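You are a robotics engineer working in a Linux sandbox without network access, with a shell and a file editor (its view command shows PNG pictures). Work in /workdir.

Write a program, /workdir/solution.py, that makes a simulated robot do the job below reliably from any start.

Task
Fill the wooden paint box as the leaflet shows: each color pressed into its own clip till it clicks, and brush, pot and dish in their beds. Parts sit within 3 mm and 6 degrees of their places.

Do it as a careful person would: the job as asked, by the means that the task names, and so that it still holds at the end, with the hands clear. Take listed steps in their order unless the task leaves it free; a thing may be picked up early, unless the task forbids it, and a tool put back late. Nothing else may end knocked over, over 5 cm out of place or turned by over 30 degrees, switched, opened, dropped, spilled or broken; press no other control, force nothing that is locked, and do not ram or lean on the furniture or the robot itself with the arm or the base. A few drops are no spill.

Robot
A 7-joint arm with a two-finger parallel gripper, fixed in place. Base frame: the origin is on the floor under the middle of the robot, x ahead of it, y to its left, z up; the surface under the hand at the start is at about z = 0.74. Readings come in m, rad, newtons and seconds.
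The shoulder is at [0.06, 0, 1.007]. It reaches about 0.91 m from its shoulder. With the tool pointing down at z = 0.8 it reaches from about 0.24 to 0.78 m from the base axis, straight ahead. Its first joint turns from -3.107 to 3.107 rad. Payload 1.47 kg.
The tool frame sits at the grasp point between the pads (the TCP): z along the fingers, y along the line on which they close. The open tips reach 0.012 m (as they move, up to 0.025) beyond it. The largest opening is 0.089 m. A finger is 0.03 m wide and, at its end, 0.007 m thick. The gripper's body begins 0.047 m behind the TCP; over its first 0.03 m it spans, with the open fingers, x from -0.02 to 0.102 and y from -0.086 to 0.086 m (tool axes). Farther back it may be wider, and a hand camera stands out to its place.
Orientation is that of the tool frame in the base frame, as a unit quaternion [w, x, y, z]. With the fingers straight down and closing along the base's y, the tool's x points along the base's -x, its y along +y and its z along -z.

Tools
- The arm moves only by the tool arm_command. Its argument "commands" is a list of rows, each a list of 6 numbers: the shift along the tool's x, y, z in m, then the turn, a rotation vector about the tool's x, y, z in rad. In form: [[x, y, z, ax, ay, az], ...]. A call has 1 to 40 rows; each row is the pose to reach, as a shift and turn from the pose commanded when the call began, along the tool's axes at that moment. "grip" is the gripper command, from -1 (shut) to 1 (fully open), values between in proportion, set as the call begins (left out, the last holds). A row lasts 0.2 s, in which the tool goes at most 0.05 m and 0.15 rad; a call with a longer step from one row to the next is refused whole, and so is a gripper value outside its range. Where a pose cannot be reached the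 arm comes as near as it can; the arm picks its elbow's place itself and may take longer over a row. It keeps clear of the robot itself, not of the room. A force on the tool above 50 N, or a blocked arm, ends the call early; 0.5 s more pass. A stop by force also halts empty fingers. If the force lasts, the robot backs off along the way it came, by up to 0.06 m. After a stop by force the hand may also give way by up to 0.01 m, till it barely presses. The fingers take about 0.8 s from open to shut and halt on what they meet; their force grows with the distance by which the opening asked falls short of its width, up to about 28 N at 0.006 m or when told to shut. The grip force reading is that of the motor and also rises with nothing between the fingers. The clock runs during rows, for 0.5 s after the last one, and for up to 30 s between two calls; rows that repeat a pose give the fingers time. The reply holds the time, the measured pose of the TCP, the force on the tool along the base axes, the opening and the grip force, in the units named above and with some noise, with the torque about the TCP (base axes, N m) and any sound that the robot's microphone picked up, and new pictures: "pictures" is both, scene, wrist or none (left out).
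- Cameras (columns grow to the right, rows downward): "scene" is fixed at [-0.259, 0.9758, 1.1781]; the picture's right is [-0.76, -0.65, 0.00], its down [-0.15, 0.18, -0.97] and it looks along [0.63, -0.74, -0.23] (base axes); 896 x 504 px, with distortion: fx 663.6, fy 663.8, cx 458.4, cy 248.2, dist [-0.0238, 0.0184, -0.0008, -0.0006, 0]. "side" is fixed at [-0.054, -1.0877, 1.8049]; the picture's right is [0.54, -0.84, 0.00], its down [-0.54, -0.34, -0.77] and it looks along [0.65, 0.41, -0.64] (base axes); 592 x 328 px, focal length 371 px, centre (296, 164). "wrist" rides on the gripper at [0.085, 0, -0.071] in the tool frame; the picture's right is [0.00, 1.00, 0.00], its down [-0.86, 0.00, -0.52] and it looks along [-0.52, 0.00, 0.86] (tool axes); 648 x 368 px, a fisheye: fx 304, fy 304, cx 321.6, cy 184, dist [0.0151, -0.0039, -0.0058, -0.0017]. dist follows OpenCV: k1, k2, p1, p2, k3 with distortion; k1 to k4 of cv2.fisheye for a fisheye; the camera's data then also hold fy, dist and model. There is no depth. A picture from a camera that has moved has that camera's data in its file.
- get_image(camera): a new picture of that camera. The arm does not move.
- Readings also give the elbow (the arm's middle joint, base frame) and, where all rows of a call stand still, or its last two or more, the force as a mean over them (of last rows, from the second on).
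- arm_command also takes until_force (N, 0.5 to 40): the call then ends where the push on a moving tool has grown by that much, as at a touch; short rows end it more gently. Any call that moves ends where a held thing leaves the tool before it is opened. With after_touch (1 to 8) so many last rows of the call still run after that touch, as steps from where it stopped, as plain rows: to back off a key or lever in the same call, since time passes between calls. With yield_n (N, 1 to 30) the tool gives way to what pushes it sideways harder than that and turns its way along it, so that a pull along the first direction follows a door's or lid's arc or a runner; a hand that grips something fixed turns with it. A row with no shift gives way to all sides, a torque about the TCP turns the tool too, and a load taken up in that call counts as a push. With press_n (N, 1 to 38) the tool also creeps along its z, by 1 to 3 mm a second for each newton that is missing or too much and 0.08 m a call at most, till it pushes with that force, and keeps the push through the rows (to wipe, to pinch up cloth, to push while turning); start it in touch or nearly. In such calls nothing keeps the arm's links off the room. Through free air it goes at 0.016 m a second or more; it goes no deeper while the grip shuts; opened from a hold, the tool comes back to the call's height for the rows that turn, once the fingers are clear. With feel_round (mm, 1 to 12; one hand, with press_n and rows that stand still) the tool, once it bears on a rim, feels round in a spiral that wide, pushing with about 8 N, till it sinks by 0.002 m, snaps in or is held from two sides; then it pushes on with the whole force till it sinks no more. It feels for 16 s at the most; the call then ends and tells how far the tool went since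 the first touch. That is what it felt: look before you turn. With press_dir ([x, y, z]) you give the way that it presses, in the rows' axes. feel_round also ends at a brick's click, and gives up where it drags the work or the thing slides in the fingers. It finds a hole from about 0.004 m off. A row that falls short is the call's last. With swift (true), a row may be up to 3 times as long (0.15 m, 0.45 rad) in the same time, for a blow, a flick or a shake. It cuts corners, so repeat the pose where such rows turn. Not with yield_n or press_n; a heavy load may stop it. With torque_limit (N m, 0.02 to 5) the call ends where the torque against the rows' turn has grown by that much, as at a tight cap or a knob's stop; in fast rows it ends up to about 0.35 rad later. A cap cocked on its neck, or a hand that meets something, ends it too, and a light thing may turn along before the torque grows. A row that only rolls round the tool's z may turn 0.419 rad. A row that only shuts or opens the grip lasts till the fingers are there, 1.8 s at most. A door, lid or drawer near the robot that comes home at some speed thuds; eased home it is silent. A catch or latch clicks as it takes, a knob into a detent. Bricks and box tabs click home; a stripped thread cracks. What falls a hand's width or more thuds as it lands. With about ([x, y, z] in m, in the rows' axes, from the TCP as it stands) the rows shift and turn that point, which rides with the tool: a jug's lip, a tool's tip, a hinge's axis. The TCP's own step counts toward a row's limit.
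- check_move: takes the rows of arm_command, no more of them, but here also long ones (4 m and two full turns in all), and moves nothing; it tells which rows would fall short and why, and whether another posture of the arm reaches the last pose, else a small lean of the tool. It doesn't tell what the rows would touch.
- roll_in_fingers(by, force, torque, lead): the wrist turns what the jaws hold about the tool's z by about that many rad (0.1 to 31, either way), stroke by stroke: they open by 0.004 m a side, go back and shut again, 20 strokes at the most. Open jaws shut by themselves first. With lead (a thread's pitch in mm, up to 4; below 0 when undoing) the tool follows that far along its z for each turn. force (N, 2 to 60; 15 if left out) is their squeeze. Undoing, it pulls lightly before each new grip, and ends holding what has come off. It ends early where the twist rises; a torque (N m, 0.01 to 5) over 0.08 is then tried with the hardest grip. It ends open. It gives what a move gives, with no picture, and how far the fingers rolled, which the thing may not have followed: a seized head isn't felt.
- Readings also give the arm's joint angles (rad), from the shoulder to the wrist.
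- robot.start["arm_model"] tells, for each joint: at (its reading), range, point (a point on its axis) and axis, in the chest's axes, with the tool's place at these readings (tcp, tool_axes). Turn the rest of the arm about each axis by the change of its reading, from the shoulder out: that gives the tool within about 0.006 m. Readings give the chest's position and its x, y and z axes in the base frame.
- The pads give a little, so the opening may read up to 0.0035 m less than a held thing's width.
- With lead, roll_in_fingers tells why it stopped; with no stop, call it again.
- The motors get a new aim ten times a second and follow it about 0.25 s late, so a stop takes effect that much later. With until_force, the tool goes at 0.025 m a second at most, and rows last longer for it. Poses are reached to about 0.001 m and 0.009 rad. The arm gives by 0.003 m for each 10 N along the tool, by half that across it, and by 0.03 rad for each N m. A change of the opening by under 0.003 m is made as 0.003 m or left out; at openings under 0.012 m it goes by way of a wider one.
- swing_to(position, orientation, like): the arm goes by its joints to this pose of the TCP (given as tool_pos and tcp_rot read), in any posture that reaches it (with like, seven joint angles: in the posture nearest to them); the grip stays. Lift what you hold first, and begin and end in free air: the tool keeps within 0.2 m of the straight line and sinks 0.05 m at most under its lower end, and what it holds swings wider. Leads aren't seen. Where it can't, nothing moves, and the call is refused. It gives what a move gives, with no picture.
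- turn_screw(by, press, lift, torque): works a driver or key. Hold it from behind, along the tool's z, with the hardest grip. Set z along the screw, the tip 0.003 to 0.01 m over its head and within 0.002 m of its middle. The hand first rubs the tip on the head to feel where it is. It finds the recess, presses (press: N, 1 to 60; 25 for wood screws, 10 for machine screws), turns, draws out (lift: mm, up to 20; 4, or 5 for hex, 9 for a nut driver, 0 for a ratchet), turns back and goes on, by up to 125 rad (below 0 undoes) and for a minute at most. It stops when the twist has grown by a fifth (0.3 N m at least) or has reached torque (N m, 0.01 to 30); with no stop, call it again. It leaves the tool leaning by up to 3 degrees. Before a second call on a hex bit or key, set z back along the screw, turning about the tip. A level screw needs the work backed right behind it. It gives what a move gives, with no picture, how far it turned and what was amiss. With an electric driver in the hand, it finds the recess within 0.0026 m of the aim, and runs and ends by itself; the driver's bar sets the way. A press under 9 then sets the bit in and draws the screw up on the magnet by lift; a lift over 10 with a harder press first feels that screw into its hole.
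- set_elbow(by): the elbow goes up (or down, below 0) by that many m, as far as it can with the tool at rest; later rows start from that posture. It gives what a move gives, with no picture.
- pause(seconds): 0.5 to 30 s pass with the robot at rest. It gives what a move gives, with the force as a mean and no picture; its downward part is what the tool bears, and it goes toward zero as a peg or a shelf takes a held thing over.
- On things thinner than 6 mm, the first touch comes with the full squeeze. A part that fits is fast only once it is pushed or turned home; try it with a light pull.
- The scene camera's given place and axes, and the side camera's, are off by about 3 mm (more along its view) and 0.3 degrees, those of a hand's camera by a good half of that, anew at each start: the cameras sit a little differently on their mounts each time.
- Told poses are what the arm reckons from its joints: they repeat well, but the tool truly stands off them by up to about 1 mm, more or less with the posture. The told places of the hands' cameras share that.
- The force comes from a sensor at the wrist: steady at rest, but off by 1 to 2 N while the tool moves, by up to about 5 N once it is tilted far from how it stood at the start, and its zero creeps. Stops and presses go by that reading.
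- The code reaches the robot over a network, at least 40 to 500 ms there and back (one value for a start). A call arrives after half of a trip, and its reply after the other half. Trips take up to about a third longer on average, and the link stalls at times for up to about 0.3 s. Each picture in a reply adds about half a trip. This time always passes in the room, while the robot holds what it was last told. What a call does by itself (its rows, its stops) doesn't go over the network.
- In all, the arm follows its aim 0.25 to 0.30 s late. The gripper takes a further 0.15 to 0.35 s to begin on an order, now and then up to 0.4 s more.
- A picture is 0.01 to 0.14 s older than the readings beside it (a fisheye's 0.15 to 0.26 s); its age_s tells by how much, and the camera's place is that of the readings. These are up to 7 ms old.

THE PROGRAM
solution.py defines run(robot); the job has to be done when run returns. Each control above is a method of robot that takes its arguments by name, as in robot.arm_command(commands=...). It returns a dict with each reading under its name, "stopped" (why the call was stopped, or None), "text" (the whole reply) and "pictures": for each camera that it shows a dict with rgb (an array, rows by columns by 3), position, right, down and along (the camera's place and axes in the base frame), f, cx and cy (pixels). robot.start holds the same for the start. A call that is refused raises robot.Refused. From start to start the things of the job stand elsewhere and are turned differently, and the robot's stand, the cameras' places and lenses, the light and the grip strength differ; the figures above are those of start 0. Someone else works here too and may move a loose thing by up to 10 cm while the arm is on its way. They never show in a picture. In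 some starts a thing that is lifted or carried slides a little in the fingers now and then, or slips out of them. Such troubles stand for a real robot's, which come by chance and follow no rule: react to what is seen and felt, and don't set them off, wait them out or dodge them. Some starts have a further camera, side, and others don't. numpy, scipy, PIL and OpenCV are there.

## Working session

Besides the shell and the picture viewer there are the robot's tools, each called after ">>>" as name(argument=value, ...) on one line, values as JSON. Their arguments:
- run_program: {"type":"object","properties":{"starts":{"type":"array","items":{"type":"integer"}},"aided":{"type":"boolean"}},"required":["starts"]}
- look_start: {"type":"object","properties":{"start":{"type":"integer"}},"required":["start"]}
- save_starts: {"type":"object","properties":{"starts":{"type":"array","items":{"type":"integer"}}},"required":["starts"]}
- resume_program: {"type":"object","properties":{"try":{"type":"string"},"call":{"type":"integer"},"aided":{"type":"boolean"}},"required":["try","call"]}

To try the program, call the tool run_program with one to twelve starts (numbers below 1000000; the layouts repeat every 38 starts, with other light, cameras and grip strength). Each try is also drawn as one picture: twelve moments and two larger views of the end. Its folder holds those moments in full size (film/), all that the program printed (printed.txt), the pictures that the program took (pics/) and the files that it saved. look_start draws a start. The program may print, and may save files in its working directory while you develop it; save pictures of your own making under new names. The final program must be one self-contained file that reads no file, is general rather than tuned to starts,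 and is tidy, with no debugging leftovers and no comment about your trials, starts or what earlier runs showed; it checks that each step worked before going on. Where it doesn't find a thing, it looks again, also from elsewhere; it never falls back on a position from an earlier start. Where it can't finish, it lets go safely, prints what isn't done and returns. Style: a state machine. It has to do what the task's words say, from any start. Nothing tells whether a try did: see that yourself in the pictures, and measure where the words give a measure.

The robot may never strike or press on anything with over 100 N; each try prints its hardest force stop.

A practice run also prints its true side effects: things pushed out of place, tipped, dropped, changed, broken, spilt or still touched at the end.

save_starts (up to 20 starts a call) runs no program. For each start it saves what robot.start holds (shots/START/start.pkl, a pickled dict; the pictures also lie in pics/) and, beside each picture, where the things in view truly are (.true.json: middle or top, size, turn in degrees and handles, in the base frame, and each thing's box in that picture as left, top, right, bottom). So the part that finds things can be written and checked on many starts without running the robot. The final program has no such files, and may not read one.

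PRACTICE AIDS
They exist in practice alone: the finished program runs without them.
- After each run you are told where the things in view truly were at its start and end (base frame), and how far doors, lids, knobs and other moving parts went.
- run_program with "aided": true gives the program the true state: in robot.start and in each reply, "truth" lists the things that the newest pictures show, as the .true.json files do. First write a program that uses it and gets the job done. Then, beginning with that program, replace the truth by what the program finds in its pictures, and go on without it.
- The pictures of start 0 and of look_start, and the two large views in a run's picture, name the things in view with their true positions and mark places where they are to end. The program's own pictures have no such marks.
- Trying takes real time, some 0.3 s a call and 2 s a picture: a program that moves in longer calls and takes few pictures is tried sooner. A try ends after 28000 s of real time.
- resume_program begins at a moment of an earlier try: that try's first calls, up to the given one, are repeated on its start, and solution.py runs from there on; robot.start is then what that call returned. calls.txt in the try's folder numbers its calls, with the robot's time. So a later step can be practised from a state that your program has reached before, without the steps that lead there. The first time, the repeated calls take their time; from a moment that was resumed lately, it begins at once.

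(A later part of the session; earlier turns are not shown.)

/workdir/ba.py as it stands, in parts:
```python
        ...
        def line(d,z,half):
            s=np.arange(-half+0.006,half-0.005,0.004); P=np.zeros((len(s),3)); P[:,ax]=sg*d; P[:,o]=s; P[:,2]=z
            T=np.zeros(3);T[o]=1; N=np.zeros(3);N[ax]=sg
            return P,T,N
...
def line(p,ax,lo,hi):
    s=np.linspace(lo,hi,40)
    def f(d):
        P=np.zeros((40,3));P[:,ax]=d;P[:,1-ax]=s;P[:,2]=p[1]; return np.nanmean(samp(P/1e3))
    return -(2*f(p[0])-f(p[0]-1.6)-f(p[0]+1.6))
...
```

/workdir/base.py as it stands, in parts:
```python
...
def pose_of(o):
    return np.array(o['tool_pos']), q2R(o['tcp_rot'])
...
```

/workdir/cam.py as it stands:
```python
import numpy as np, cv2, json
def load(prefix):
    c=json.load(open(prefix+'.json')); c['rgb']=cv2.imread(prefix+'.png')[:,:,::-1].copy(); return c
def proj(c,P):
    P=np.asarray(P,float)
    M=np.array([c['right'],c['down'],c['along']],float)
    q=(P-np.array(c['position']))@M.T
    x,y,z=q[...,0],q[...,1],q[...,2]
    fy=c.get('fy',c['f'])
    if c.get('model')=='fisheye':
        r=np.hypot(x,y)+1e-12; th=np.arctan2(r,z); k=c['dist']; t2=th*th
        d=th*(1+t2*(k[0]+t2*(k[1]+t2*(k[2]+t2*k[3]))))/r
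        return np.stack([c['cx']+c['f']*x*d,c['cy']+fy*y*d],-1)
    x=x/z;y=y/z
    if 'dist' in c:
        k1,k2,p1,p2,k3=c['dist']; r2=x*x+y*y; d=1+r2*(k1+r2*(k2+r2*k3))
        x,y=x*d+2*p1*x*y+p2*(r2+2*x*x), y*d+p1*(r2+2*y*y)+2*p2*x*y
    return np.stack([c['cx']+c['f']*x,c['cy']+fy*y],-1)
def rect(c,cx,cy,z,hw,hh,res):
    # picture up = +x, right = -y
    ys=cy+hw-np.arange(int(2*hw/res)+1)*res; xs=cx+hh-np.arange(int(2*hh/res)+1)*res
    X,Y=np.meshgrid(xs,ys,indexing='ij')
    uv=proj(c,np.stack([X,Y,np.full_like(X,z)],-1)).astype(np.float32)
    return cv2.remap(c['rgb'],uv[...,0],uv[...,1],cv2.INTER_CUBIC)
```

View /workdir/v/a.png

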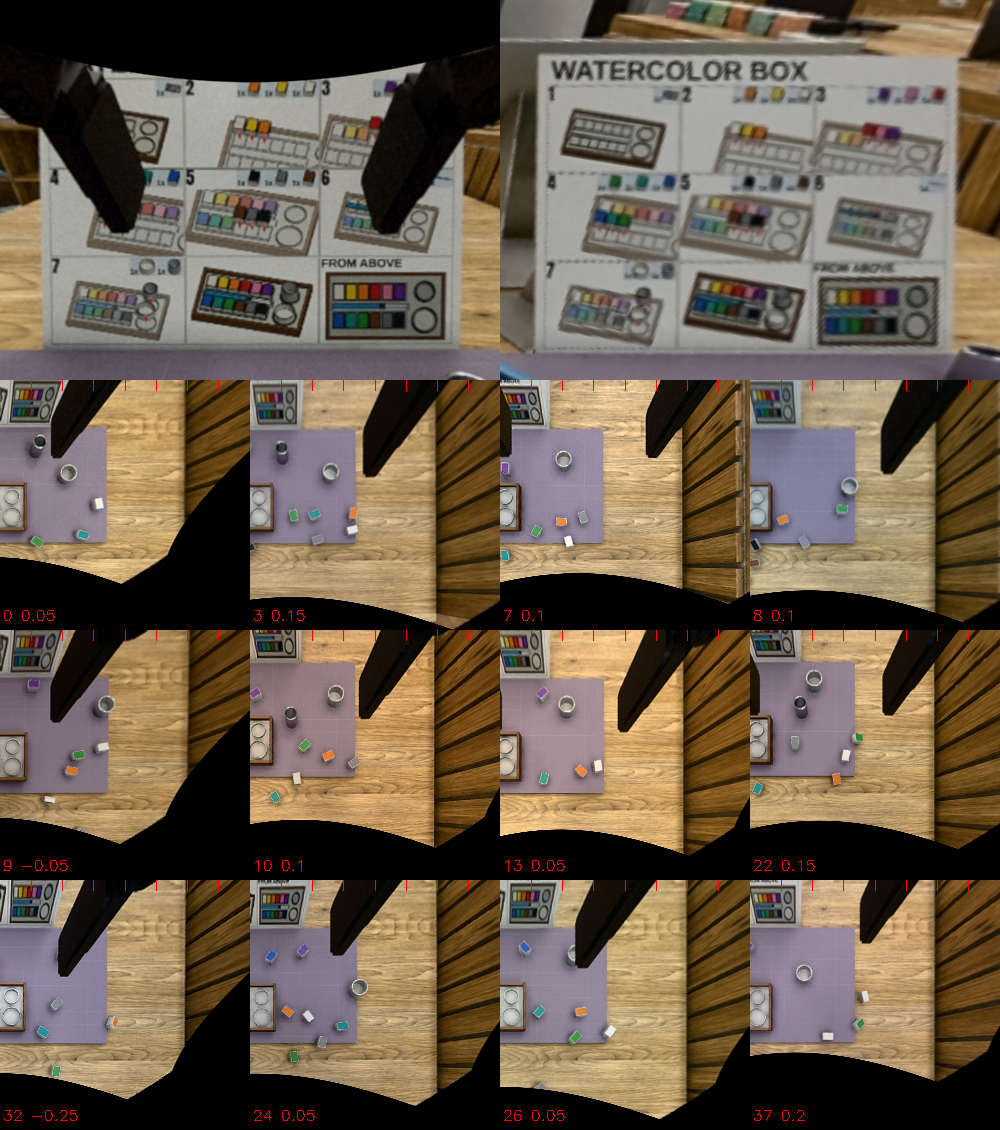

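```bash
cd /workdir; python3 - <<'E'
from cam import *
import pickle
from base import *
L=pickle.load(open('runs/005_start0/looks.pkl','rb'))
def tip(w): return 0.0125+np.sqrt(0.055**2-(w/2-0.009)**2)-0.04204
out=[]
for k in (0,12,14,16):
    o=L[k]; c=o['pictures']['wrist']; p,R=pose_of(o); w=o['finger_gap']; t=tip(w)
    im=(255*(c['rgb']/255.)**0.45).astype(np.uint8); im=cv2.resize(im,None,fx=3,fy=3,interpolation=cv2.INTER_CUBIC)
    for s in (1,-1):
        for (z0,z1,y0,y1,hx,col) in [(0,.018,0,.007,.015,(255,0,0)),(.018,.04,0,.012,.015,(0,255,0)),(.04,.07,-0.004,.024,.017,(0,255,255))]:
            P=np.array([[x,s*(w/2+y),t-z] for x in(-hx,hx) for y in(y0,y1) for z in(z0,z1)])
            uv=proj(c,P@R.T+p)*3+1
            for i in range(8):
                for j in range(i):
                    if bin(i^j).count('1')==1: cv2.line(im,tuple(uv[i].astype(int).tolist()),tuple(uv[j].astype(int).tolist()),col,1)
    out.append(im[::-1,::-1][:520,200:1100])
cv2.imwrite('v/a.png',np.vstack([np.hstack(out[:2]),np.hstack(out[2:])])[:,:,::-1])
E
```

```text
(no output)
```

View /workdir/v/a.png

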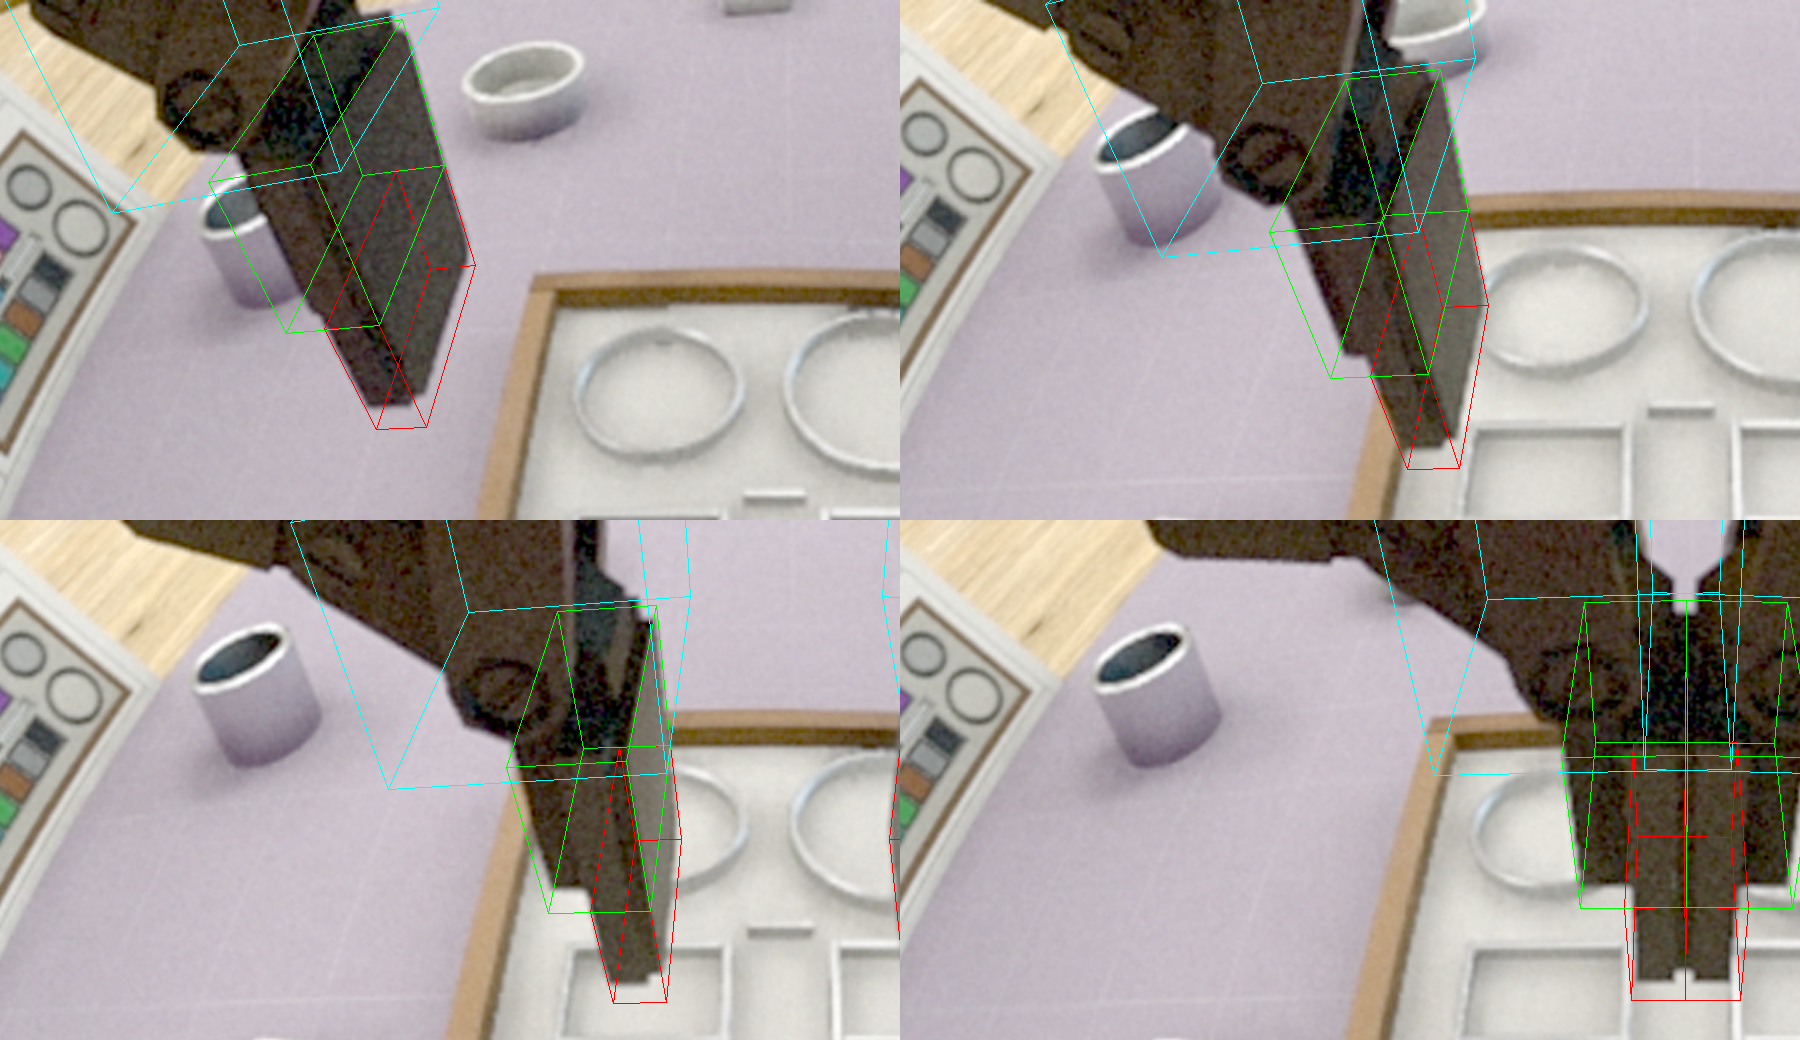

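```bash
cd /workdir; mkdir -p src; cat > src/a_head.py <<'E'
"""Fill the watercolor box as its leaflet shows, using the wrist camera, touch and hearing."""
import itertools
from dataclasses import dataclass, field

import cv2
import numpy as np
from scipy.optimize import linear_sum_assignment
from scipy.spatial.transform import Rotation

# The kit, in metres. The box frame has its origin under the middle of the box,
# x along the box toward the ring beds, y toward the leaflet and z up.
FAR_ROW = ("white", "yellow", "orange", "red", "pink", "purple")
NEAR_ROW = ("blue", "teal", "green", "brown", "grey", "black")
COLORS = FAR_ROW + NEAR_ROW
LEAFLET_ORDER = COLORS + ("brush", "dish", "pot")
PLACES = {name: (-0.096 + 0.025 * (i % 6), 0.029 if i < 6 else -0.029) for i, name in enumerate(COLORS)}
PLACES.update(brush=(-0.0315, 0.0), dish=(0.080, -0.029), pot=(0.080, 0.030))
HALF_SIZES = {"pan": np.array([0.011, 0.016, 0.008]), "brush": np.array([0.076, 0.006, 0.006]),
              "dish": np.array([0.024, 0.024, 0.010]), "pot": np.array([0.019, 0.019, 0.017])}
BOX_HALF = np.array([0.123, 0.070])
BOX_HEIGHT, BOX_WALL, BOX_FLOOR, CLIP_TOP = 0.020, 0.008, 0.012, 0.017
MAT_HALF, MAT_THICKNESS, MAT_FROM_BOX = np.array([0.38, 0.18]), 0.009, 0.075
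LEAFLET_HALF, LEAFLET_LEAN = np.array([0.21, 0.15]), np.radians(31)
ROUGH_TABLE_HEIGHT = 0.74

# The robot.
SHOULDER = np.array([0.06, 0.0, 1.007])
WRIST_BACK, WRIST_SIDE, WRIST_REACH = 0.247, 0.076, (0.2, 0.640)
CAMERA_PLACE, CAMERA_AXIS = np.array([0.085, 0.0, -0.071]), np.array([-0.52, 0.0, 0.854])
FULL_OPENING = 0.089
MAX_TWIST = np.radians(155)
UP = np.array([0.0, 0.0, 1.0])


# ---------------------------------------------------------------- poses

def unit(vector):
    return vector / (np.linalg.norm(vector, axis=-1, keepdims=True) + 1e-12)


def wrap(angle):
    return (angle + np.pi) % (2 * np.pi) - np.pi


def turn(rotvec):
    return Rotation.from_rotvec(np.array(rotvec, float)).as_matrix()


def rotvec_of(axes):
    return Rotation.from_matrix(np.array(axes)).as_rotvec()


def make_pose(position=(0, 0, 0), axes=np.eye(3)):
    """A 4 x 4 pose, or a stack of them."""
    position, axes = np.asarray(position, float), np.asarray(axes, float)
    pose = np.zeros(np.broadcast_shapes(position.shape[:-1], axes.shape[:-2]) + (4, 4))
    pose[..., :3, :3], pose[..., :3, 3], pose[..., 3, 3] = axes, position, 1
    return pose


def apply(pose, points):
    return points @ np.swapaxes(pose[..., :3, :3], -1, -2) + pose[..., None, :3, 3]


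def shifted(pose, shift):
    return make_pose(pose[..., :3, 3] + shift, pose[..., :3, :3])


def turned_about(pose, point, rotvec):
    spin = turn(rotvec)
    return make_pose(point + spin @ (pose[:3, 3] - point), spin @ pose[:3, :3])


def level(heading):
    return np.array([np.cos(heading), np.sin(heading), 0.0])


def heading_of(vector):
    return np.arctan2(vector[1], vector[0])


def azimuth(point):
    return heading_of(point - SHOULDER)


def angle_between(a, b):
    return np.arccos(np.clip(np.sum(unit(a) * unit(b), axis=-1), -1, 1))


def swing(start, end):
    """The shortest turn, as a rotation vector, from one direction to another."""
    return unit(np.cross(start, end)) * angle_between(start, end)


def pointing_down(heading):
    """Tool axes with the fingers down and the camera standing out toward this heading."""
    return np.column_stack([level(heading), level(heading - np.pi / 2), -UP])


def lean_and_twist(tool):
    """The tool's lean from straight down, and the camera's heading off the outward direction."""
    lean = swing(-UP, tool[:3, 2])
    return lean, wrap(heading_of(turn(-lean) @ tool[:3, 0]) - azimuth(tool[:3, 3]))


def tip_reach(opening):
    """How far the finger tips stand out beyond the TCP; their linkage swings as they close."""
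    return np.sqrt(0.055 ** 2 - (opening / 2 - 0.009) ** 2) - 0.0295


def block_points(low, high, spacing):
    """Points on the surface of an upright block."""
    ticks = [np.linspace(a, b, max(2, int(np.ceil(abs(b - a) / spacing)) + 1)) for a, b in zip(low, high)]
    grid = np.array(list(itertools.product(*ticks)))
    return grid[(np.isclose(grid, low) | np.isclose(grid, high)).any(axis=1)]


def finger_blocks(opening):
    """Tip, shank and linkage of both fingers, as (low, high) corners in the tool frame."""
    pad, tip = opening / 2, tip_reach(opening)
    parts = [((-0.015, pad, tip - 0.018), (0.015, pad + 0.007, tip)),
             ((-0.015, pad, tip - 0.040), (0.015, pad + 0.012, tip - 0.018)),
             ((-0.017, pad - 0.003, tip - 0.058), (0.017, pad + 0.024, tip - 0.040)),
             ((-0.020, pad - 0.003, tip - 0.090), (0.020, pad + 0.042, tip - 0.055))]
    return [(np.array(low) * (1, side, 1), np.array(high) * (1, side, 1)) for side in (1, -1) for low, high in parts]


def fingertip_points(opening):
    blocks = finger_blocks(opening)
    return np.vstack([block_points(*blocks[i], 0.0075) for i in (0, 1, 4, 5)])


def hand_points(opening):
    """Points on the linkage, palm, camera and wrist."""
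    blocks = finger_blocks(opening)
    return np.vstack([block_points(*blocks[i], 0.025) for i in (2, 3, 6, 7)]
                     + [block_points((0.04, -0.025, -0.11), (0.102, 0.025, -0.047), 0.025),
                        block_points((-0.04, -0.055, -0.16), (0.04, 0.055, -0.07), 0.045),
                        block_points((-0.05, -0.05, -0.30), (0.05, 0.05, -0.16), 0.05)])


def wrist_centre(tools):
    along = tools[..., :3, 2]
    bend = tools[..., :3, 3] - WRIST_BACK * along
    inward = SHOULDER - bend
    return bend + WRIST_SIDE * unit(inward - np.sum(inward * along, -1, keepdims=True) * along)


def reachable(tools):
    wrist = wrist_centre(tools) - SHOULDER
    stretch = np.linalg.norm(wrist, axis=-1)
    outward = unit((tools[..., :3, 3] - SHOULDER) * (1, 1, 0))
    return (stretch > WRIST_REACH[0]) & (stretch < WRIST_REACH[1]) & (np.sum(wrist * outward, -1) > 0.1)


def line_between(start, goal, step=0.045, spin=0.13):
    """Tool poses from start to goal that never twist the wrist through its stop."""
    (lean_a, twist_a), (lean_b, twist_b) = lean_and_twist(start), lean_and_twist(goal)
    a, b = start[:3, 3], goal[:3, 3]
    nearest = min(np.hypot(*(a - SHOULDER)[:2]), np.hypot(*(b - SHOULDER)[:2]), 0.3)
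    heading_a = azimuth(a) + twist_a
    heading_b = azimuth(b) + twist_b

    def at(share):
        offset = a + share * (b - a) - SHOULDER
        offset[:2] *= max(1.0, nearest / np.hypot(*offset[:2]))
        lean = turn(lean_a + share * (lean_b - lean_a))
        return make_pose(SHOULDER + offset, lean @ pointing_down(heading_a + share * (heading_b - heading_a)))

    angle = np.hypot(heading_b - heading_a, np.linalg.norm(lean_b - lean_a))
    length = np.linalg.norm(np.diff([at(s)[:3, 3] for s in np.linspace(0, 1, 9)], axis=0), axis=1).max() * 8
    count = int(max(1, np.ceil(length / step), np.ceil(angle * 1.1 / spin)))
    return [at(k / count) for k in range(1, count + 1)]


class Setback(Exception):
    """A step did not work; the state machine decides how to go on."""
E
cat > src/b_view.py <<'E'


# ---------------------------------------------------------------- the wrist camera

class View:
    """A wrist picture with its fisheye model, the tool's pose and a mask of what the fingers leave free."""

    def __init__(self, picture, tool, opening, mount):
        self.rgb, self.tool = picture["rgb"], tool
        self.focal = np.array([picture["f"], picture.get("fy", picture["f"])])
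        self.centre = np.array([picture["cx"], picture["cy"]])
        self.dist = np.asarray(picture["dist"])
        told_axes = Rotation.from_matrix(np.column_stack([picture[k] for k in ("right", "down", "along")]))
        self.told = make_pose(picture["position"], told_axes.as_matrix())
        self.set_mount(mount)
        self.free = self.free_pixels(opening)
        self.smooth = cv2.GaussianBlur(self.rgb.astype(np.float32), (0, 0), 0.7)

    def set_mount(self, mount):
        """Corrects the told place of the camera by a pose in its own axes."""
        self.pose = self.told @ mount
        self.position = self.pose[:3, 3]

    def project(self, points):
        local = (points - self.position) @ self.pose[:3, :3]
        radius = np.hypot(local[..., 0], local[..., 1]) + 1e-12
        angle = np.arctan2(radius, local[..., 2])
        bent = angle * np.polyval(np.r_[self.dist[::-1], 1], np.minimum(angle, 1.3) ** 2)
        return self.centre + self.focal * local[..., :2] * (bent / radius)[..., None]

    def rays(self, pixels):
        flat = (pixels - self.centre) / self.focal
        bent = angle = np.linalg.norm(flat, axis=-1, keepdims=True)
        for _ in range(4):
            angle = bent / np.polyval(np.r_[self.dist[::-1], 1], angle ** 2)
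        return np.concatenate([unit(flat) * np.sin(angle), np.cos(angle)], -1) @ self.pose[:3, :3].T

    def on_level(self, pixels, height):
        rays = self.rays(pixels)
        return self.position + rays * (height - self.position[2]) / np.minimum(rays[..., 2:], -1e-3)

    def free_pixels(self, opening):
        rows, columns = np.indices(self.rgb.shape[:2])
        free = (np.hypot(columns - self.centre[0], rows - self.centre[1]) < 1.02 * self.focal[0]).astype(np.uint8)
        free[:2] = free[-2:] = free[:, :2] = free[:, -2:] = 0
        for low, high in finger_blocks(opening):
            outline = self.project(apply(self.tool, block_points(low, high, 0.02)))
            cv2.fillConvexPoly(free, cv2.convexHull(outline.round().astype(np.int32)), 0)
        return cv2.erode(free, np.ones((3, 3), np.uint8))

    def sees(self, pixels):
        return read_at(self.free, pixels, cv2.INTER_NEAREST) > 0

    def colors(self, pixels):
        return read_at(self.smooth, pixels)


def read_at(image, pixels, method=cv2.INTER_LINEAR):
    """The image's values at any array of (column, row) places; zero outside it."""
    flat = pixels.reshape(-1, 2)
    padded = np.zeros((len(flat) // 1024 + 1, 1024, 2), np.float32)
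    padded.reshape(-1, 2)[:len(flat)] = flat
    values = cv2.remap(image, padded, None, method).reshape((-1,) + image.shape[2:])
    return values[:len(flat)].reshape(pixels.shape[:-1] + image.shape[2:])
E
cat > src/e_arm.py <<'E'


# ---------------------------------------------------------------- the arm

class Arm:
    """Sends poses to the robot and keeps track of the commanded pose and the latest readings."""

    def __init__(self, robot):
        self.robot, self.mount, self.snaps = robot, np.eye(4), 0
        self.read(robot.start)
        self.aim = self.tool

    def read(self, reply):
        w, x, y, z = reply["tcp_rot"]
        self.reply, self.opening = reply, reply["finger_gap"]
        self.tool = make_pose(reply["tool_pos"], Rotation.from_quat([x, y, z, w]).as_matrix())
        self.force = np.array(reply.get("mean force", reply["contact_force"]))
        heard = " ".join(line for line in reply["text"].splitlines() if line.startswith("heard"))
        self.snaps += "snap" in heard or "click" in heard

    def view(self):
        """The picture of the latest reply, or else a new one."""
        pictures = self.reply.get("pictures") or {}
        if "wrist" not in pictures:
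            pictures = self.robot.get_image(camera="wrist")["pictures"]
        return View(pictures["wrist"], self.tool, self.opening, self.mount)

    def rows_to(self, poses):
        steps = np.linalg.inv(self.aim) @ np.array(poses)
        return np.hstack([steps[:, :3, 3], rotvec_of(steps[:, :3, :3])]).tolist()

    def send(self, poses, opening=None, picture=False, **options):
        """One call through these poses. Tells whether it ran to its end."""
        if opening is not None:
            options["grip"] = float(np.clip(2 * opening / FULL_OPENING - 1, -1, 1))
        if picture:
            options["pictures"] = "wrist"
        self.read(self.robot.arm_command(commands=self.rows_to(poses), **options))
        self.aim = poses[-1]
        if self.reply["stopped"]:
            self.aim = self.tool
        elif np.linalg.norm(self.force) < 2:
            self.resync()
        return not self.reply["stopped"]

    def resync(self):
        """In free air the commanded pose cannot be far from the measured one."""
        slip = np.linalg.inv(self.aim) @ self.tool
        if np.linalg.norm(slip[:3, 3]) > 0.002 or np.linalg.norm(rotvec_of(slip[:3, :3])) > 0.02:
            self.aim = self.tool

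    def follow(self, poses, opening=None, picture=False):
        """Goes through free air, in as many calls as it takes."""
        poses = list(poses) + [poses[-1]] * (2 if picture else 0)
        while poses:
            turns = np.linalg.norm(np.array(self.rows_to(poses[:40]))[:, 3:], axis=1)
            count = int(np.argmax(turns > 2.8)) or len(turns)
            part, poses = poses[:count], poses[count:]
            done = self.send(part, opening, picture and not poses)
            if not done or np.linalg.norm(self.tool[:3, 3] - part[-1][:3, 3]) > 0.004 or self.aim_missed(part[-1]):
                raise Setback(f"the arm did not get there ({self.reply['stopped']})")
            opening = None

    def aim_missed(self, goal):
        return np.linalg.norm(rotvec_of(goal[:3, :3].T @ self.tool[:3, :3])) > 0.03

    def feel(self, goal, force=2.5, step=0.002):
        """Goes straight toward the goal until it touches. Tells whether it touched."""
        count = int(np.clip(np.ceil(np.linalg.norm(goal[:3, 3] - self.aim[:3, 3]) / step), 1, 40))
        poses = [make_pose(position, goal[:3, :3])
                 for position in np.linspace(self.aim[:3, 3], goal[:3, 3], count + 1)[1:]]
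        return not self.send(poses, until_force=force)

    def set_opening(self, opening, picture=False):
        self.send([self.aim], opening, picture)

    def swing_to(self, goal):
        """Goes by the joints into the plain elbow-up posture."""
        x, y, z, w = Rotation.from_matrix(goal[:3, :3]).as_quat().tolist()
        like = [azimuth(goal[:3, 3]), 0.0, 0.0, 2.0, 0.0, 1.3, -lean_and_twist(goal)[1]]
        self.read(self.robot.swing_to(position=goal[:3, 3].tolist(), orientation=[w, x, y, z],
                                      like=[float(angle) for angle in like]))
        self.aim = goal
        self.resync()
E
cat > src/d_world.py <<'E'


# ---------------------------------------------------------------- the table and what stands on it

def kind_of(name):
    return "pan" if name in COLORS or name.startswith("blank") else name


def block_distance(points, pose, half):
    """Signed distance of points from a block."""
    beyond = np.abs((points - pose[:3, 3]) @ pose[:3, :3]) - half
    return np.linalg.norm(np.maximum(beyond, 0), axis=-1) + np.minimum(beyond.max(axis=-1), 0)


@dataclass
class World:
    box: np.ndarray
    mat: np.ndarray
    things: dict = field(default_factory=dict)
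    rests: list = field(default_factory=list)

    @property
    def mat_height(self):
        return self.mat[2, 3]

    def on_mat(self, points, margin=0.0):
        local = (points - self.mat[:3, 3]) @ self.mat[:3, :3]
        return (np.abs(local[..., :2]) < MAT_HALF - margin).all(axis=-1)

    def in_box(self, points, margin=0.0):
        local = (points - self.box[:3, 3]) @ self.box[:3, :3]
        return (np.abs(local[..., :2]) < BOX_HALF - margin).all(axis=-1)

    def ground(self, points):
        return self.mat_height + np.where(self.in_box(points), BOX_FLOOR, np.where(self.on_mat(points), 0, -MAT_THICKNESS))

    def place_of(self, name):
        return self.box @ make_pose((*PLACES[name], BOX_FLOOR + HALF_SIZES[kind_of(name)][2]))

    def leaflet(self):
        foot = make_pose((0, MAT_HALF[1] - 0.004, -MAT_THICKNESS), turn((-LEAFLET_LEAN, 0, 0)))
        return self.mat @ foot @ make_pose((0, 0.1, LEAFLET_HALF[1])), np.array([LEAFLET_HALF[0], 0.1, LEAFLET_HALF[1]]) + 0.004

    def obstacles(self, without=None):
        """Everything that the hand must keep off, as (pose, half size) blocks."""
        blocks = [(self.mat @ make_pose((0, 0, -MAT_THICKNESS - 0.1)), np.array([2, 2, 0.1])),
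                  (self.mat @ make_pose((0, 0, -0.1)), np.r_[MAT_HALF, 0.1]),
                  (self.mat @ make_pose((MAT_HALF[0] + 0.43, 0, 0)), np.array([0.2, 2, 0.25])),
                  (self.box, np.r_[BOX_HALF, CLIP_TOP]), self.leaflet()]
        for axis, side in itertools.product((0, 1), (1, -1)):
            middle, half = np.zeros(3), np.r_[BOX_HALF, BOX_HEIGHT]
            middle[axis], half[axis] = side * (BOX_HALF[axis] - BOX_WALL / 2), BOX_WALL / 2
            blocks.append((self.box @ make_pose(middle), half))
        return blocks + self.rests + [(pose, HALF_SIZES[kind_of(name)]) for name, pose in self.things.items()
                                      if name != without]

    def clearance(self, tools, points, without=None, blocks=None):
        """For each tool pose, the least distance of these tool-frame points from the obstacles."""
        cloud = apply(np.asarray(tools), points)
        middles = cloud.mean(axis=-2)
        size = np.linalg.norm(points - points.mean(axis=0), axis=1).max()
        least = np.full(cloud.shape[:-2], 0.05)
        for pose, half in self.obstacles(without) if blocks is None else blocks:
            near = block_distance(middles, pose, half) < size + 0.05
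            if near.any():
                least[near] = np.minimum(least[near], block_distance(cloud[near], pose, half).min(axis=-1))
        return least

    def roomy(self, tools, opening, load=None, without=None, margin=0.012):
        """Which tool poses are in reach and well clear of everything, with the points of a load in the hand."""
        tools = np.asarray(tools)
        tips = fingertip_points(opening)[::3]
        tips = tips if load is None else np.vstack([tips, load])
        return (reachable(tools) & (self.clearance(tools, hand_points(opening), without) > margin)
                & (self.clearance(tools, tips, without) > margin))

    def route(self, start, goal, opening, load=None, without=None):
        """Tool poses from start to goal, by way of higher and nearer ones where the direct line is blocked."""
        def via(tool, rise, pull):
            return shifted(tool, rise * UP - pull * level(azimuth(tool[:3, 3])) * (np.hypot(*tool[:2, 3]) > 0.55))

        ends_margin = min(self.clearance([start, goal], points, without).min()
                          for points in (hand_points(opening), fingertip_points(opening), load) if points is not None)
        margin = min(0.012, ends_margin - 0.001)
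        for rise, pull in [(0, 0), (0.03, 0), (0.03, 0.05), (0.07, 0), (0.06, 0.1), (0.12, 0.1), (0.12, 0.2)]:
            stops = [start, via(start, rise, pull), via(goal, rise, pull), goal] if rise else [start, goal]
            pairs = list(zip(stops, stops[1:]))
            fine = [pose for a, b in pairs for pose in line_between(a, b, 0.015)]
            if self.roomy(fine, opening, load, without, margin).all():
                return [pose for a, b in pairs for pose in line_between(a, b)]
        raise Setback("no clear way there")

    def viewpoint(self, target, heading, distance=0.165, leans=(0, 10, 20, 30, 40, -10)):
        """A tool pose whose camera looks at the target from this side, leaning outward only as far as it must."""
        for lean, farther in itertools.product(np.radians(leans), (0, 0.025)):
            axes = pointing_down(heading)
            tool = make_pose(target - axes @ (CAMERA_PLACE + (distance + farther) * CAMERA_AXIS), axes)
            tool = turned_about(tool, target, lean * level(azimuth(target) - np.pi / 2))
            if abs(lean_and_twist(tool)[1]) < MAX_TWIST and self.roomy([tool], FULL_OPENING, margin=0.015)[0]:
                return tool
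        return None
E
cat > dev_collect.py <<'E'


import pickle
def run(robot):
    arm=Arm(robot)
    rng=np.random.default_rng(0)
    T={}
    def upd():
        for t in arm.reply.get('truth',[]): T[t['name']]=t
    D=[]
    def snap(tag):
        upd(); D.append(dict(tag=tag,picture=arm.reply['pictures']['wrist'],tool=arm.tool,opening=arm.opening,truth=dict(T),joints=arm.reply['joint angles']))
        print(tag,arm.reply['time_s'],np.round(arm.tool[:3,3],3),np.round(arm.reply['joint angles'],1),np.degrees(lean_and_twist(arm.tool)[1]).round(),np.degrees(np.linalg.norm(lean_and_twist(arm.tool)[0])).round())
    snap('start')
    home=make_pose((0.48,0.08,1.05),turn(0.45*level(-np.pi/2))@pointing_down(0.1))
    arm.swing_to(home); arm.follow([home],picture=True); snap('home')
    b=np.array(T['wooden paint box']['centre'])-[0,0,0.01]
    box=make_pose(b,turn((0,0,-np.pi/2)))
    W=World(box,box@make_pose((0,MAT_FROM_BOX,0)))
    def go(tool,tag):
        if tool is None: print('NO VIEW',tag); return
        try:
            arm.follow(W.route(arm.aim,tool,FULL_OPENING),picture=True); snap(tag)
        except Setback as e: print('SETBACK',tag,e,arm.reply['text'])
    for x in (0.36,0.15,-0.15,-0.36):
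        pass
    for u,v in [(-0.33,0.12),(-0.11,0.12),(0.11,0.12),(0.33,0.12),(0.33,-0.1),(0.11,-0.1),(-0.11,-0.1),(-0.33,-0.1)]:
        p=apply(box,np.array([[u,v,0]]))[0]
        go(W.viewpoint(p,azimuth(p),0.26,leans=(25,15,35,5,45)),'survey')
    for n,t in T.items():
        k=n.split()[0] if 'pan' in n else n.split()[-1]
        if k in LEAFLET_ORDER: W.things[k]=make_pose(t['centre'],turn((0,0,np.radians(t['yaw']))))
    for u,h,d in [(0,0,0.2),(-0.02,np.pi/2,0.17),(0.02,-np.pi/2,0.17),(0,0.7,0.15)]:
        go(W.viewpoint(apply(box,np.array([[u,0,0.015]]))[0],h,d),'box')
    side=1
    for k in sorted(W.things,key=lambda k:azimuth(W.things[k][:3,3])):
        p=W.things[k][:3,3]+rng.normal(0,0.004,3)*[1,1,0]
        for s in (side,-side):
            go(W.viewpoint(p,azimuth(p)+s*np.pi/2),'close '+k)
        side=-side
    pickle.dump(D,open('data.pkl','wb'))
E
cat src/a_head.py src/b_view.py src/d_world.py src/e_arm.py dev_collect.py > solution.py
```

```text
(no output)
```

>>> run_program(starts=[34], aided=true)

```text
start 34: the program ran to its end; ended at 178 s after 60 calls; force stops 0; side effects: none; picture: runs/008_start34/film.png
truly, at the start (base frame, m): water pot middle [0.761, 0.075, 0.766], turned -58.0 degrees; mixing dish middle [0.703, -0.218, 0.759], turned 53.0 degrees; water brush middle [0.763, 0.429, 0.76], turned 176.0 degrees; white paint pan middle [0.565, -0.069, 0.757], turned 160.0 degrees; yellow paint pan middle [0.481, 0.424, 0.757], turned 29.0 degrees; orange paint pan middle [0.46, 0.012, 0.751], turned -21.0 degrees; red paint pan middle [0.519, 0.551, 0.751], turned 31.0 degrees; pink paint pan middle [0.503, 0.314, 0.757], turned -176.0 degrees; purple paint pan middle [0.786, 0.22, 0.757],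 turned -168.0 degrees; blue paint pan middle [0.689, 0.115, 0.757], turned 115.0 degrees; teal paint pan middle [0.396, 0.18, 0.748], turned -152.0 degrees; green paint pan middle [0.446, 0.126, 0.748], turned -65.0 degrees; brown paint pan middle [0.452, 0.208, 0.748], turned -35.0 degrees; grey paint pan middle [0.48, -0.185, 0.757], turned -23.0 degrees; black paint pan middle [0.579, 0.504, 0.757], turned 78.0 degrees; wooden paint box middle [0.585, 0.15, 0.759], turned -90.0 degrees
truly, at the end (base frame, m): water pot middle [0.761, 0.075, 0.766], turned -58.0 degrees; mixing dish middle [0.703, -0.218, 0.759], turned 53.0 degrees; water brush middle [0.763, 0.429, 0.76], turned 176.0 degrees; white paint pan middle [0.565, -0.069, 0.757], turned 160.0 degrees; yellow paint pan middle [0.481, 0.424, 0.757], turned 29.0 degrees; orange paint pan middle [0.46, 0.012, 0.751], turned -21.0 degrees; red paint pan middle [0.519, 0.551, 0.751], turned 31.0 degrees; pink paint pan middle [0.503, 0.314, 0.757], turned -176.0 degrees; purple paint pan middle [0.786, 0.22, 0.757], turned -168.0 degrees; blue paint pan middle [0.689, 0.115, 0.757], turned 115.0 degrees; teal paint pan middle [0.396, 0.18, 0.748], turned -152.0 degrees; green paint pan middle [0.446, 0.126, 0.748], turned -65.0 degrees; brown paint pan middle [0.452, 0.208, 0.748], turned -35.0 degrees; grey paint pan middle [0.48, -0.185, 0.757], turned -23.0 degrees; black paint pan middle [0.579, 0.504, 0.757], turned 78.0 degrees; wooden paint box middle [0.585, 0.15, 0.759], turned -90.0 degrees
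7] [-0.3  0.2 -0.1  2.3  0.   0.7 -1.6] 90.0 0.0
close grey 50.8 [ 0.48  -0.187  0.827] [ 0.   0.2 -0.4  2.3  0.1  0.7  1.5] -90.0 0.0
close dish 53.1 [ 0.704 -0.221  0.829] [-0.1  0.9 -0.3  1.1  0.3  1.2  1.4] -90.0 0.0
close dish 60.1 [ 0.704 -0.22   0.829] [-0.5  0.9  0.2  1.1 -0.2  1.1 -1.5] 90.0 0.0
close white 62.2 [ 0.57  -0.064  0.827] [-0.4  0.3  0.3  2.  -0.2  0.8 -1.4] 90.0 0.0
close white 69.2 [ 0.57  -0.066  0.827] [ 0.   0.3 -0.2  2.   0.1  0.8  1.5] -90.0 0.0
close orange 71.0 [0.455 0.009 0.821] [ 0.1  0.  -0.1  2.5  0.   0.6  1.6] -90.0 0.0
close orange 78.1 [0.455 0.01  0.821] [ 0.1  0.  -0.1  2.5  0.   0.6 -1.6] 90.0 0.0
close pot 80.5 [0.751 0.075 0.836] [ 0.1  1.   0.   1.   0.   1.2 -1.6] 90.0 0.0
close pot 87.5 [0.751 0.073 0.836] [ 0.4  1.  -0.5  0.9  0.5  1.3  1.4] -90.0 0.0
close blue 89.0 [0.686 0.112 0.827] [ 0.6  0.8 -0.5  1.4  0.4  1.1  1.3] -90.0 0.0
close blue 96.0 [0.686 0.113 0.826] [ 0.1  0.7  0.1  1.4 -0.1  1.  -1.5] 90.0 0.0
close purple 97.9 [0.776 0.222 0.826] [ 0.3  1.1  0.1  0.8 -0.1  1.1 -1.5] 90.0 10.0
close purple 104.9 [0.777 0.22  0.826] [ 0.5  1.1 -0.4  0.8  0.4  1.1  1.4] -90.0 10.0
close green 107.6 [0.451 0.123 0.818] [ 0.9  0.1 -0.6  2.5  0.1  0.6  1.5] -90.0 0.0
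close green 114.6 [0.451 0.124 0.818] [ 0.7  0.1 -0.4  2.5  0.   0.6 -1.6] 90.0 0.0
close brown 116.0 [0.455 0.209 0.818] [ 0.9  0.2 -0.4  2.3  0.1  0.7 -1.7] 90.0 0.0
close brown 123.0 [0.456 0.207 0.818] [ 1.2  0.2 -0.7  2.3  0.2  0.7  1.4] -90.0 0.0
close teal 124.5 [0.393 0.177 0.818] [ 1.3 -0.  -0.8  2.6 -0.1  0.6  1.6] -90.0 0.0
close teal 131.5 [0.392 0.178 0.817] [ 1.4 -0.1 -0.9  2.6 -0.1  0.6 -1.5] 90.0 0.0
close brush 134.6 [0.725 0.423 0.846] [ 0.8  1.2 -0.6  0.8  0.6  0.9 -1.8] 89.0 20.0
close brush 141.6 [0.74  0.4   0.846] [ 0.9  1.3 -0.9  0.8  1.   1.   1.3] -89.0 20.0
close pink 143.9 [0.505 0.314 0.827] [ 1.5  0.8 -1.1  1.9  0.8  1.   1.1] -90.0 0.0
close pink 151.1 [0.504 0.315 0.827] [ 1.1  0.5 -0.5  1.9  0.3  0.8 -1.8] 90.0 0.0
close black 153.2 [0.566 0.496 0.825] [ 1.   0.9 -0.4  1.2  0.4  0.9 -1.8] 90.0 10.0
close black 160.2 [0.568 0.494 0.825] [ 1.3  1.1 -0.9  1.2  0.9  1.1  1.2] -90.0 10.0
close yellow 161.8 [0.487 0.419 0.826] [ 1.5  0.9 -1.   1.6  0.8  1.1  1.1] -90.0 0.0
close yellow 168.9 [0.486 0.42  0.826] [ 1.1  0.6 -0.4  1.6  0.3  0.9 -1.8] 90.0 0.0
close red 170.5 [0.516 0.545 0.82 ] [ 1.1  0.9 -0.3  1.2  0.3  0.9 -1.7] 90.0 10.0
close red 177.5 [0.517 0.544 0.82 ] [ 1.4  1.1 -0.8  1.2  0.8  1.1  1.2] -90.0 10.0
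```

```bash
cd /workdir; ls -d runs/*/ | tail -1
```

```text
runs/008_start34/
```

```bash
cd /workdir; grep -v '^close' runs/008_start34/printed.txt; python3 - <<'E'
import pickle,cv2,numpy as np
D=pickle.load(open('runs/008_start34/data.pkl','rb'))
ims=[d['picture']['rgb'][:,:,::-1] for d in D if d['tag'] in('home','survey')]
cv2.imwrite('v/a.png',np.vstack([np.hstack(ims[i:i+3]) for i in (0,3,6)]))
ims=[d['picture']['rgb'][110:260,235:405,::-1] for d in D if d['tag'].startswith('close')]
cv2.imwrite('v/b.png',np.vstack([np.hstack(ims[i:i+10]) for i in (0,10,20)]))
E
sed -i "s/^        print(tag,arm.reply/        if 0: print(tag,arm.reply/" dev_collect.py; cat src/a_head.py src/b_view.py src/d_world.py src/e_arm.py dev_collect.py > solution.py
```

```text
start 0.0 [0.457 0.075 1.004] [ 1.6 -0.8 -1.1  2.1 -0.7  1.4 -2.4] 169.0 0.0
home 4.9 [0.48 0.08 1.05] [ 0.4 -0.5 -0.1  2.4 -0.3  0.8  0.3] -5.0 26.0
survey 8.2 [0.69  0.469 0.907] [ 0.6  0.9  0.1  1.  -0.1  0.8  0. ] 0.0 25.0
survey 10.2 [0.687 0.253 0.907] [ 0.4  0.5  0.   1.7 -0.   0.5  0. ] -0.0 25.0
survey 12.2 [0.686 0.038 0.907] [ 0.1  0.3 -0.1  2.   0.1  0.4 -0. ] 0.0 25.0
survey 14.3 [ 0.687 -0.176  0.907] [-0.1  0.4 -0.2  1.8  0.1  0.5 -0.1] 0.0 25.0
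survey 16.3 [ 0.468 -0.173  0.907] [-0.1 -0.2 -0.3  2.6 -0.2  0.3  0.1] 0.0 25.0
survey 18.3 [0.467 0.038 0.907] [ 0.2 -0.4 -0.1  2.8 -0.1  0.3  0.1] -0.0 25.0
survey 20.4 [0.469 0.251 0.907] [ 0.5 -0.1  0.1  2.5  0.   0.3 -0. ] -0.0 25.0
survey 22.4 [0.472 0.467 0.907] [ 0.7  0.3  0.2  2.  -0.1  0.4  0.1] 0.0 25.0
box 25.2 [0.604 0.15  0.864] [ 0.3  0.4 -0.1  1.8  0.   0.9  0.2] -15.0 0.0
box 29.1 [0.585 0.173 0.838] [ 0.1  0.4  0.2  1.9 -0.1  0.9 -1.2] 72.0 0.0
box 36.1 [0.585 0.126 0.838] [ 0.6  0.4 -0.4  1.9  0.2  0.8  1.7] -104.0 0.0
box 41.2 [0.579 0.145 0.821] [ 0.2  0.4  0.   1.9 -0.   0.8 -0.4] 25.0 0.0
```

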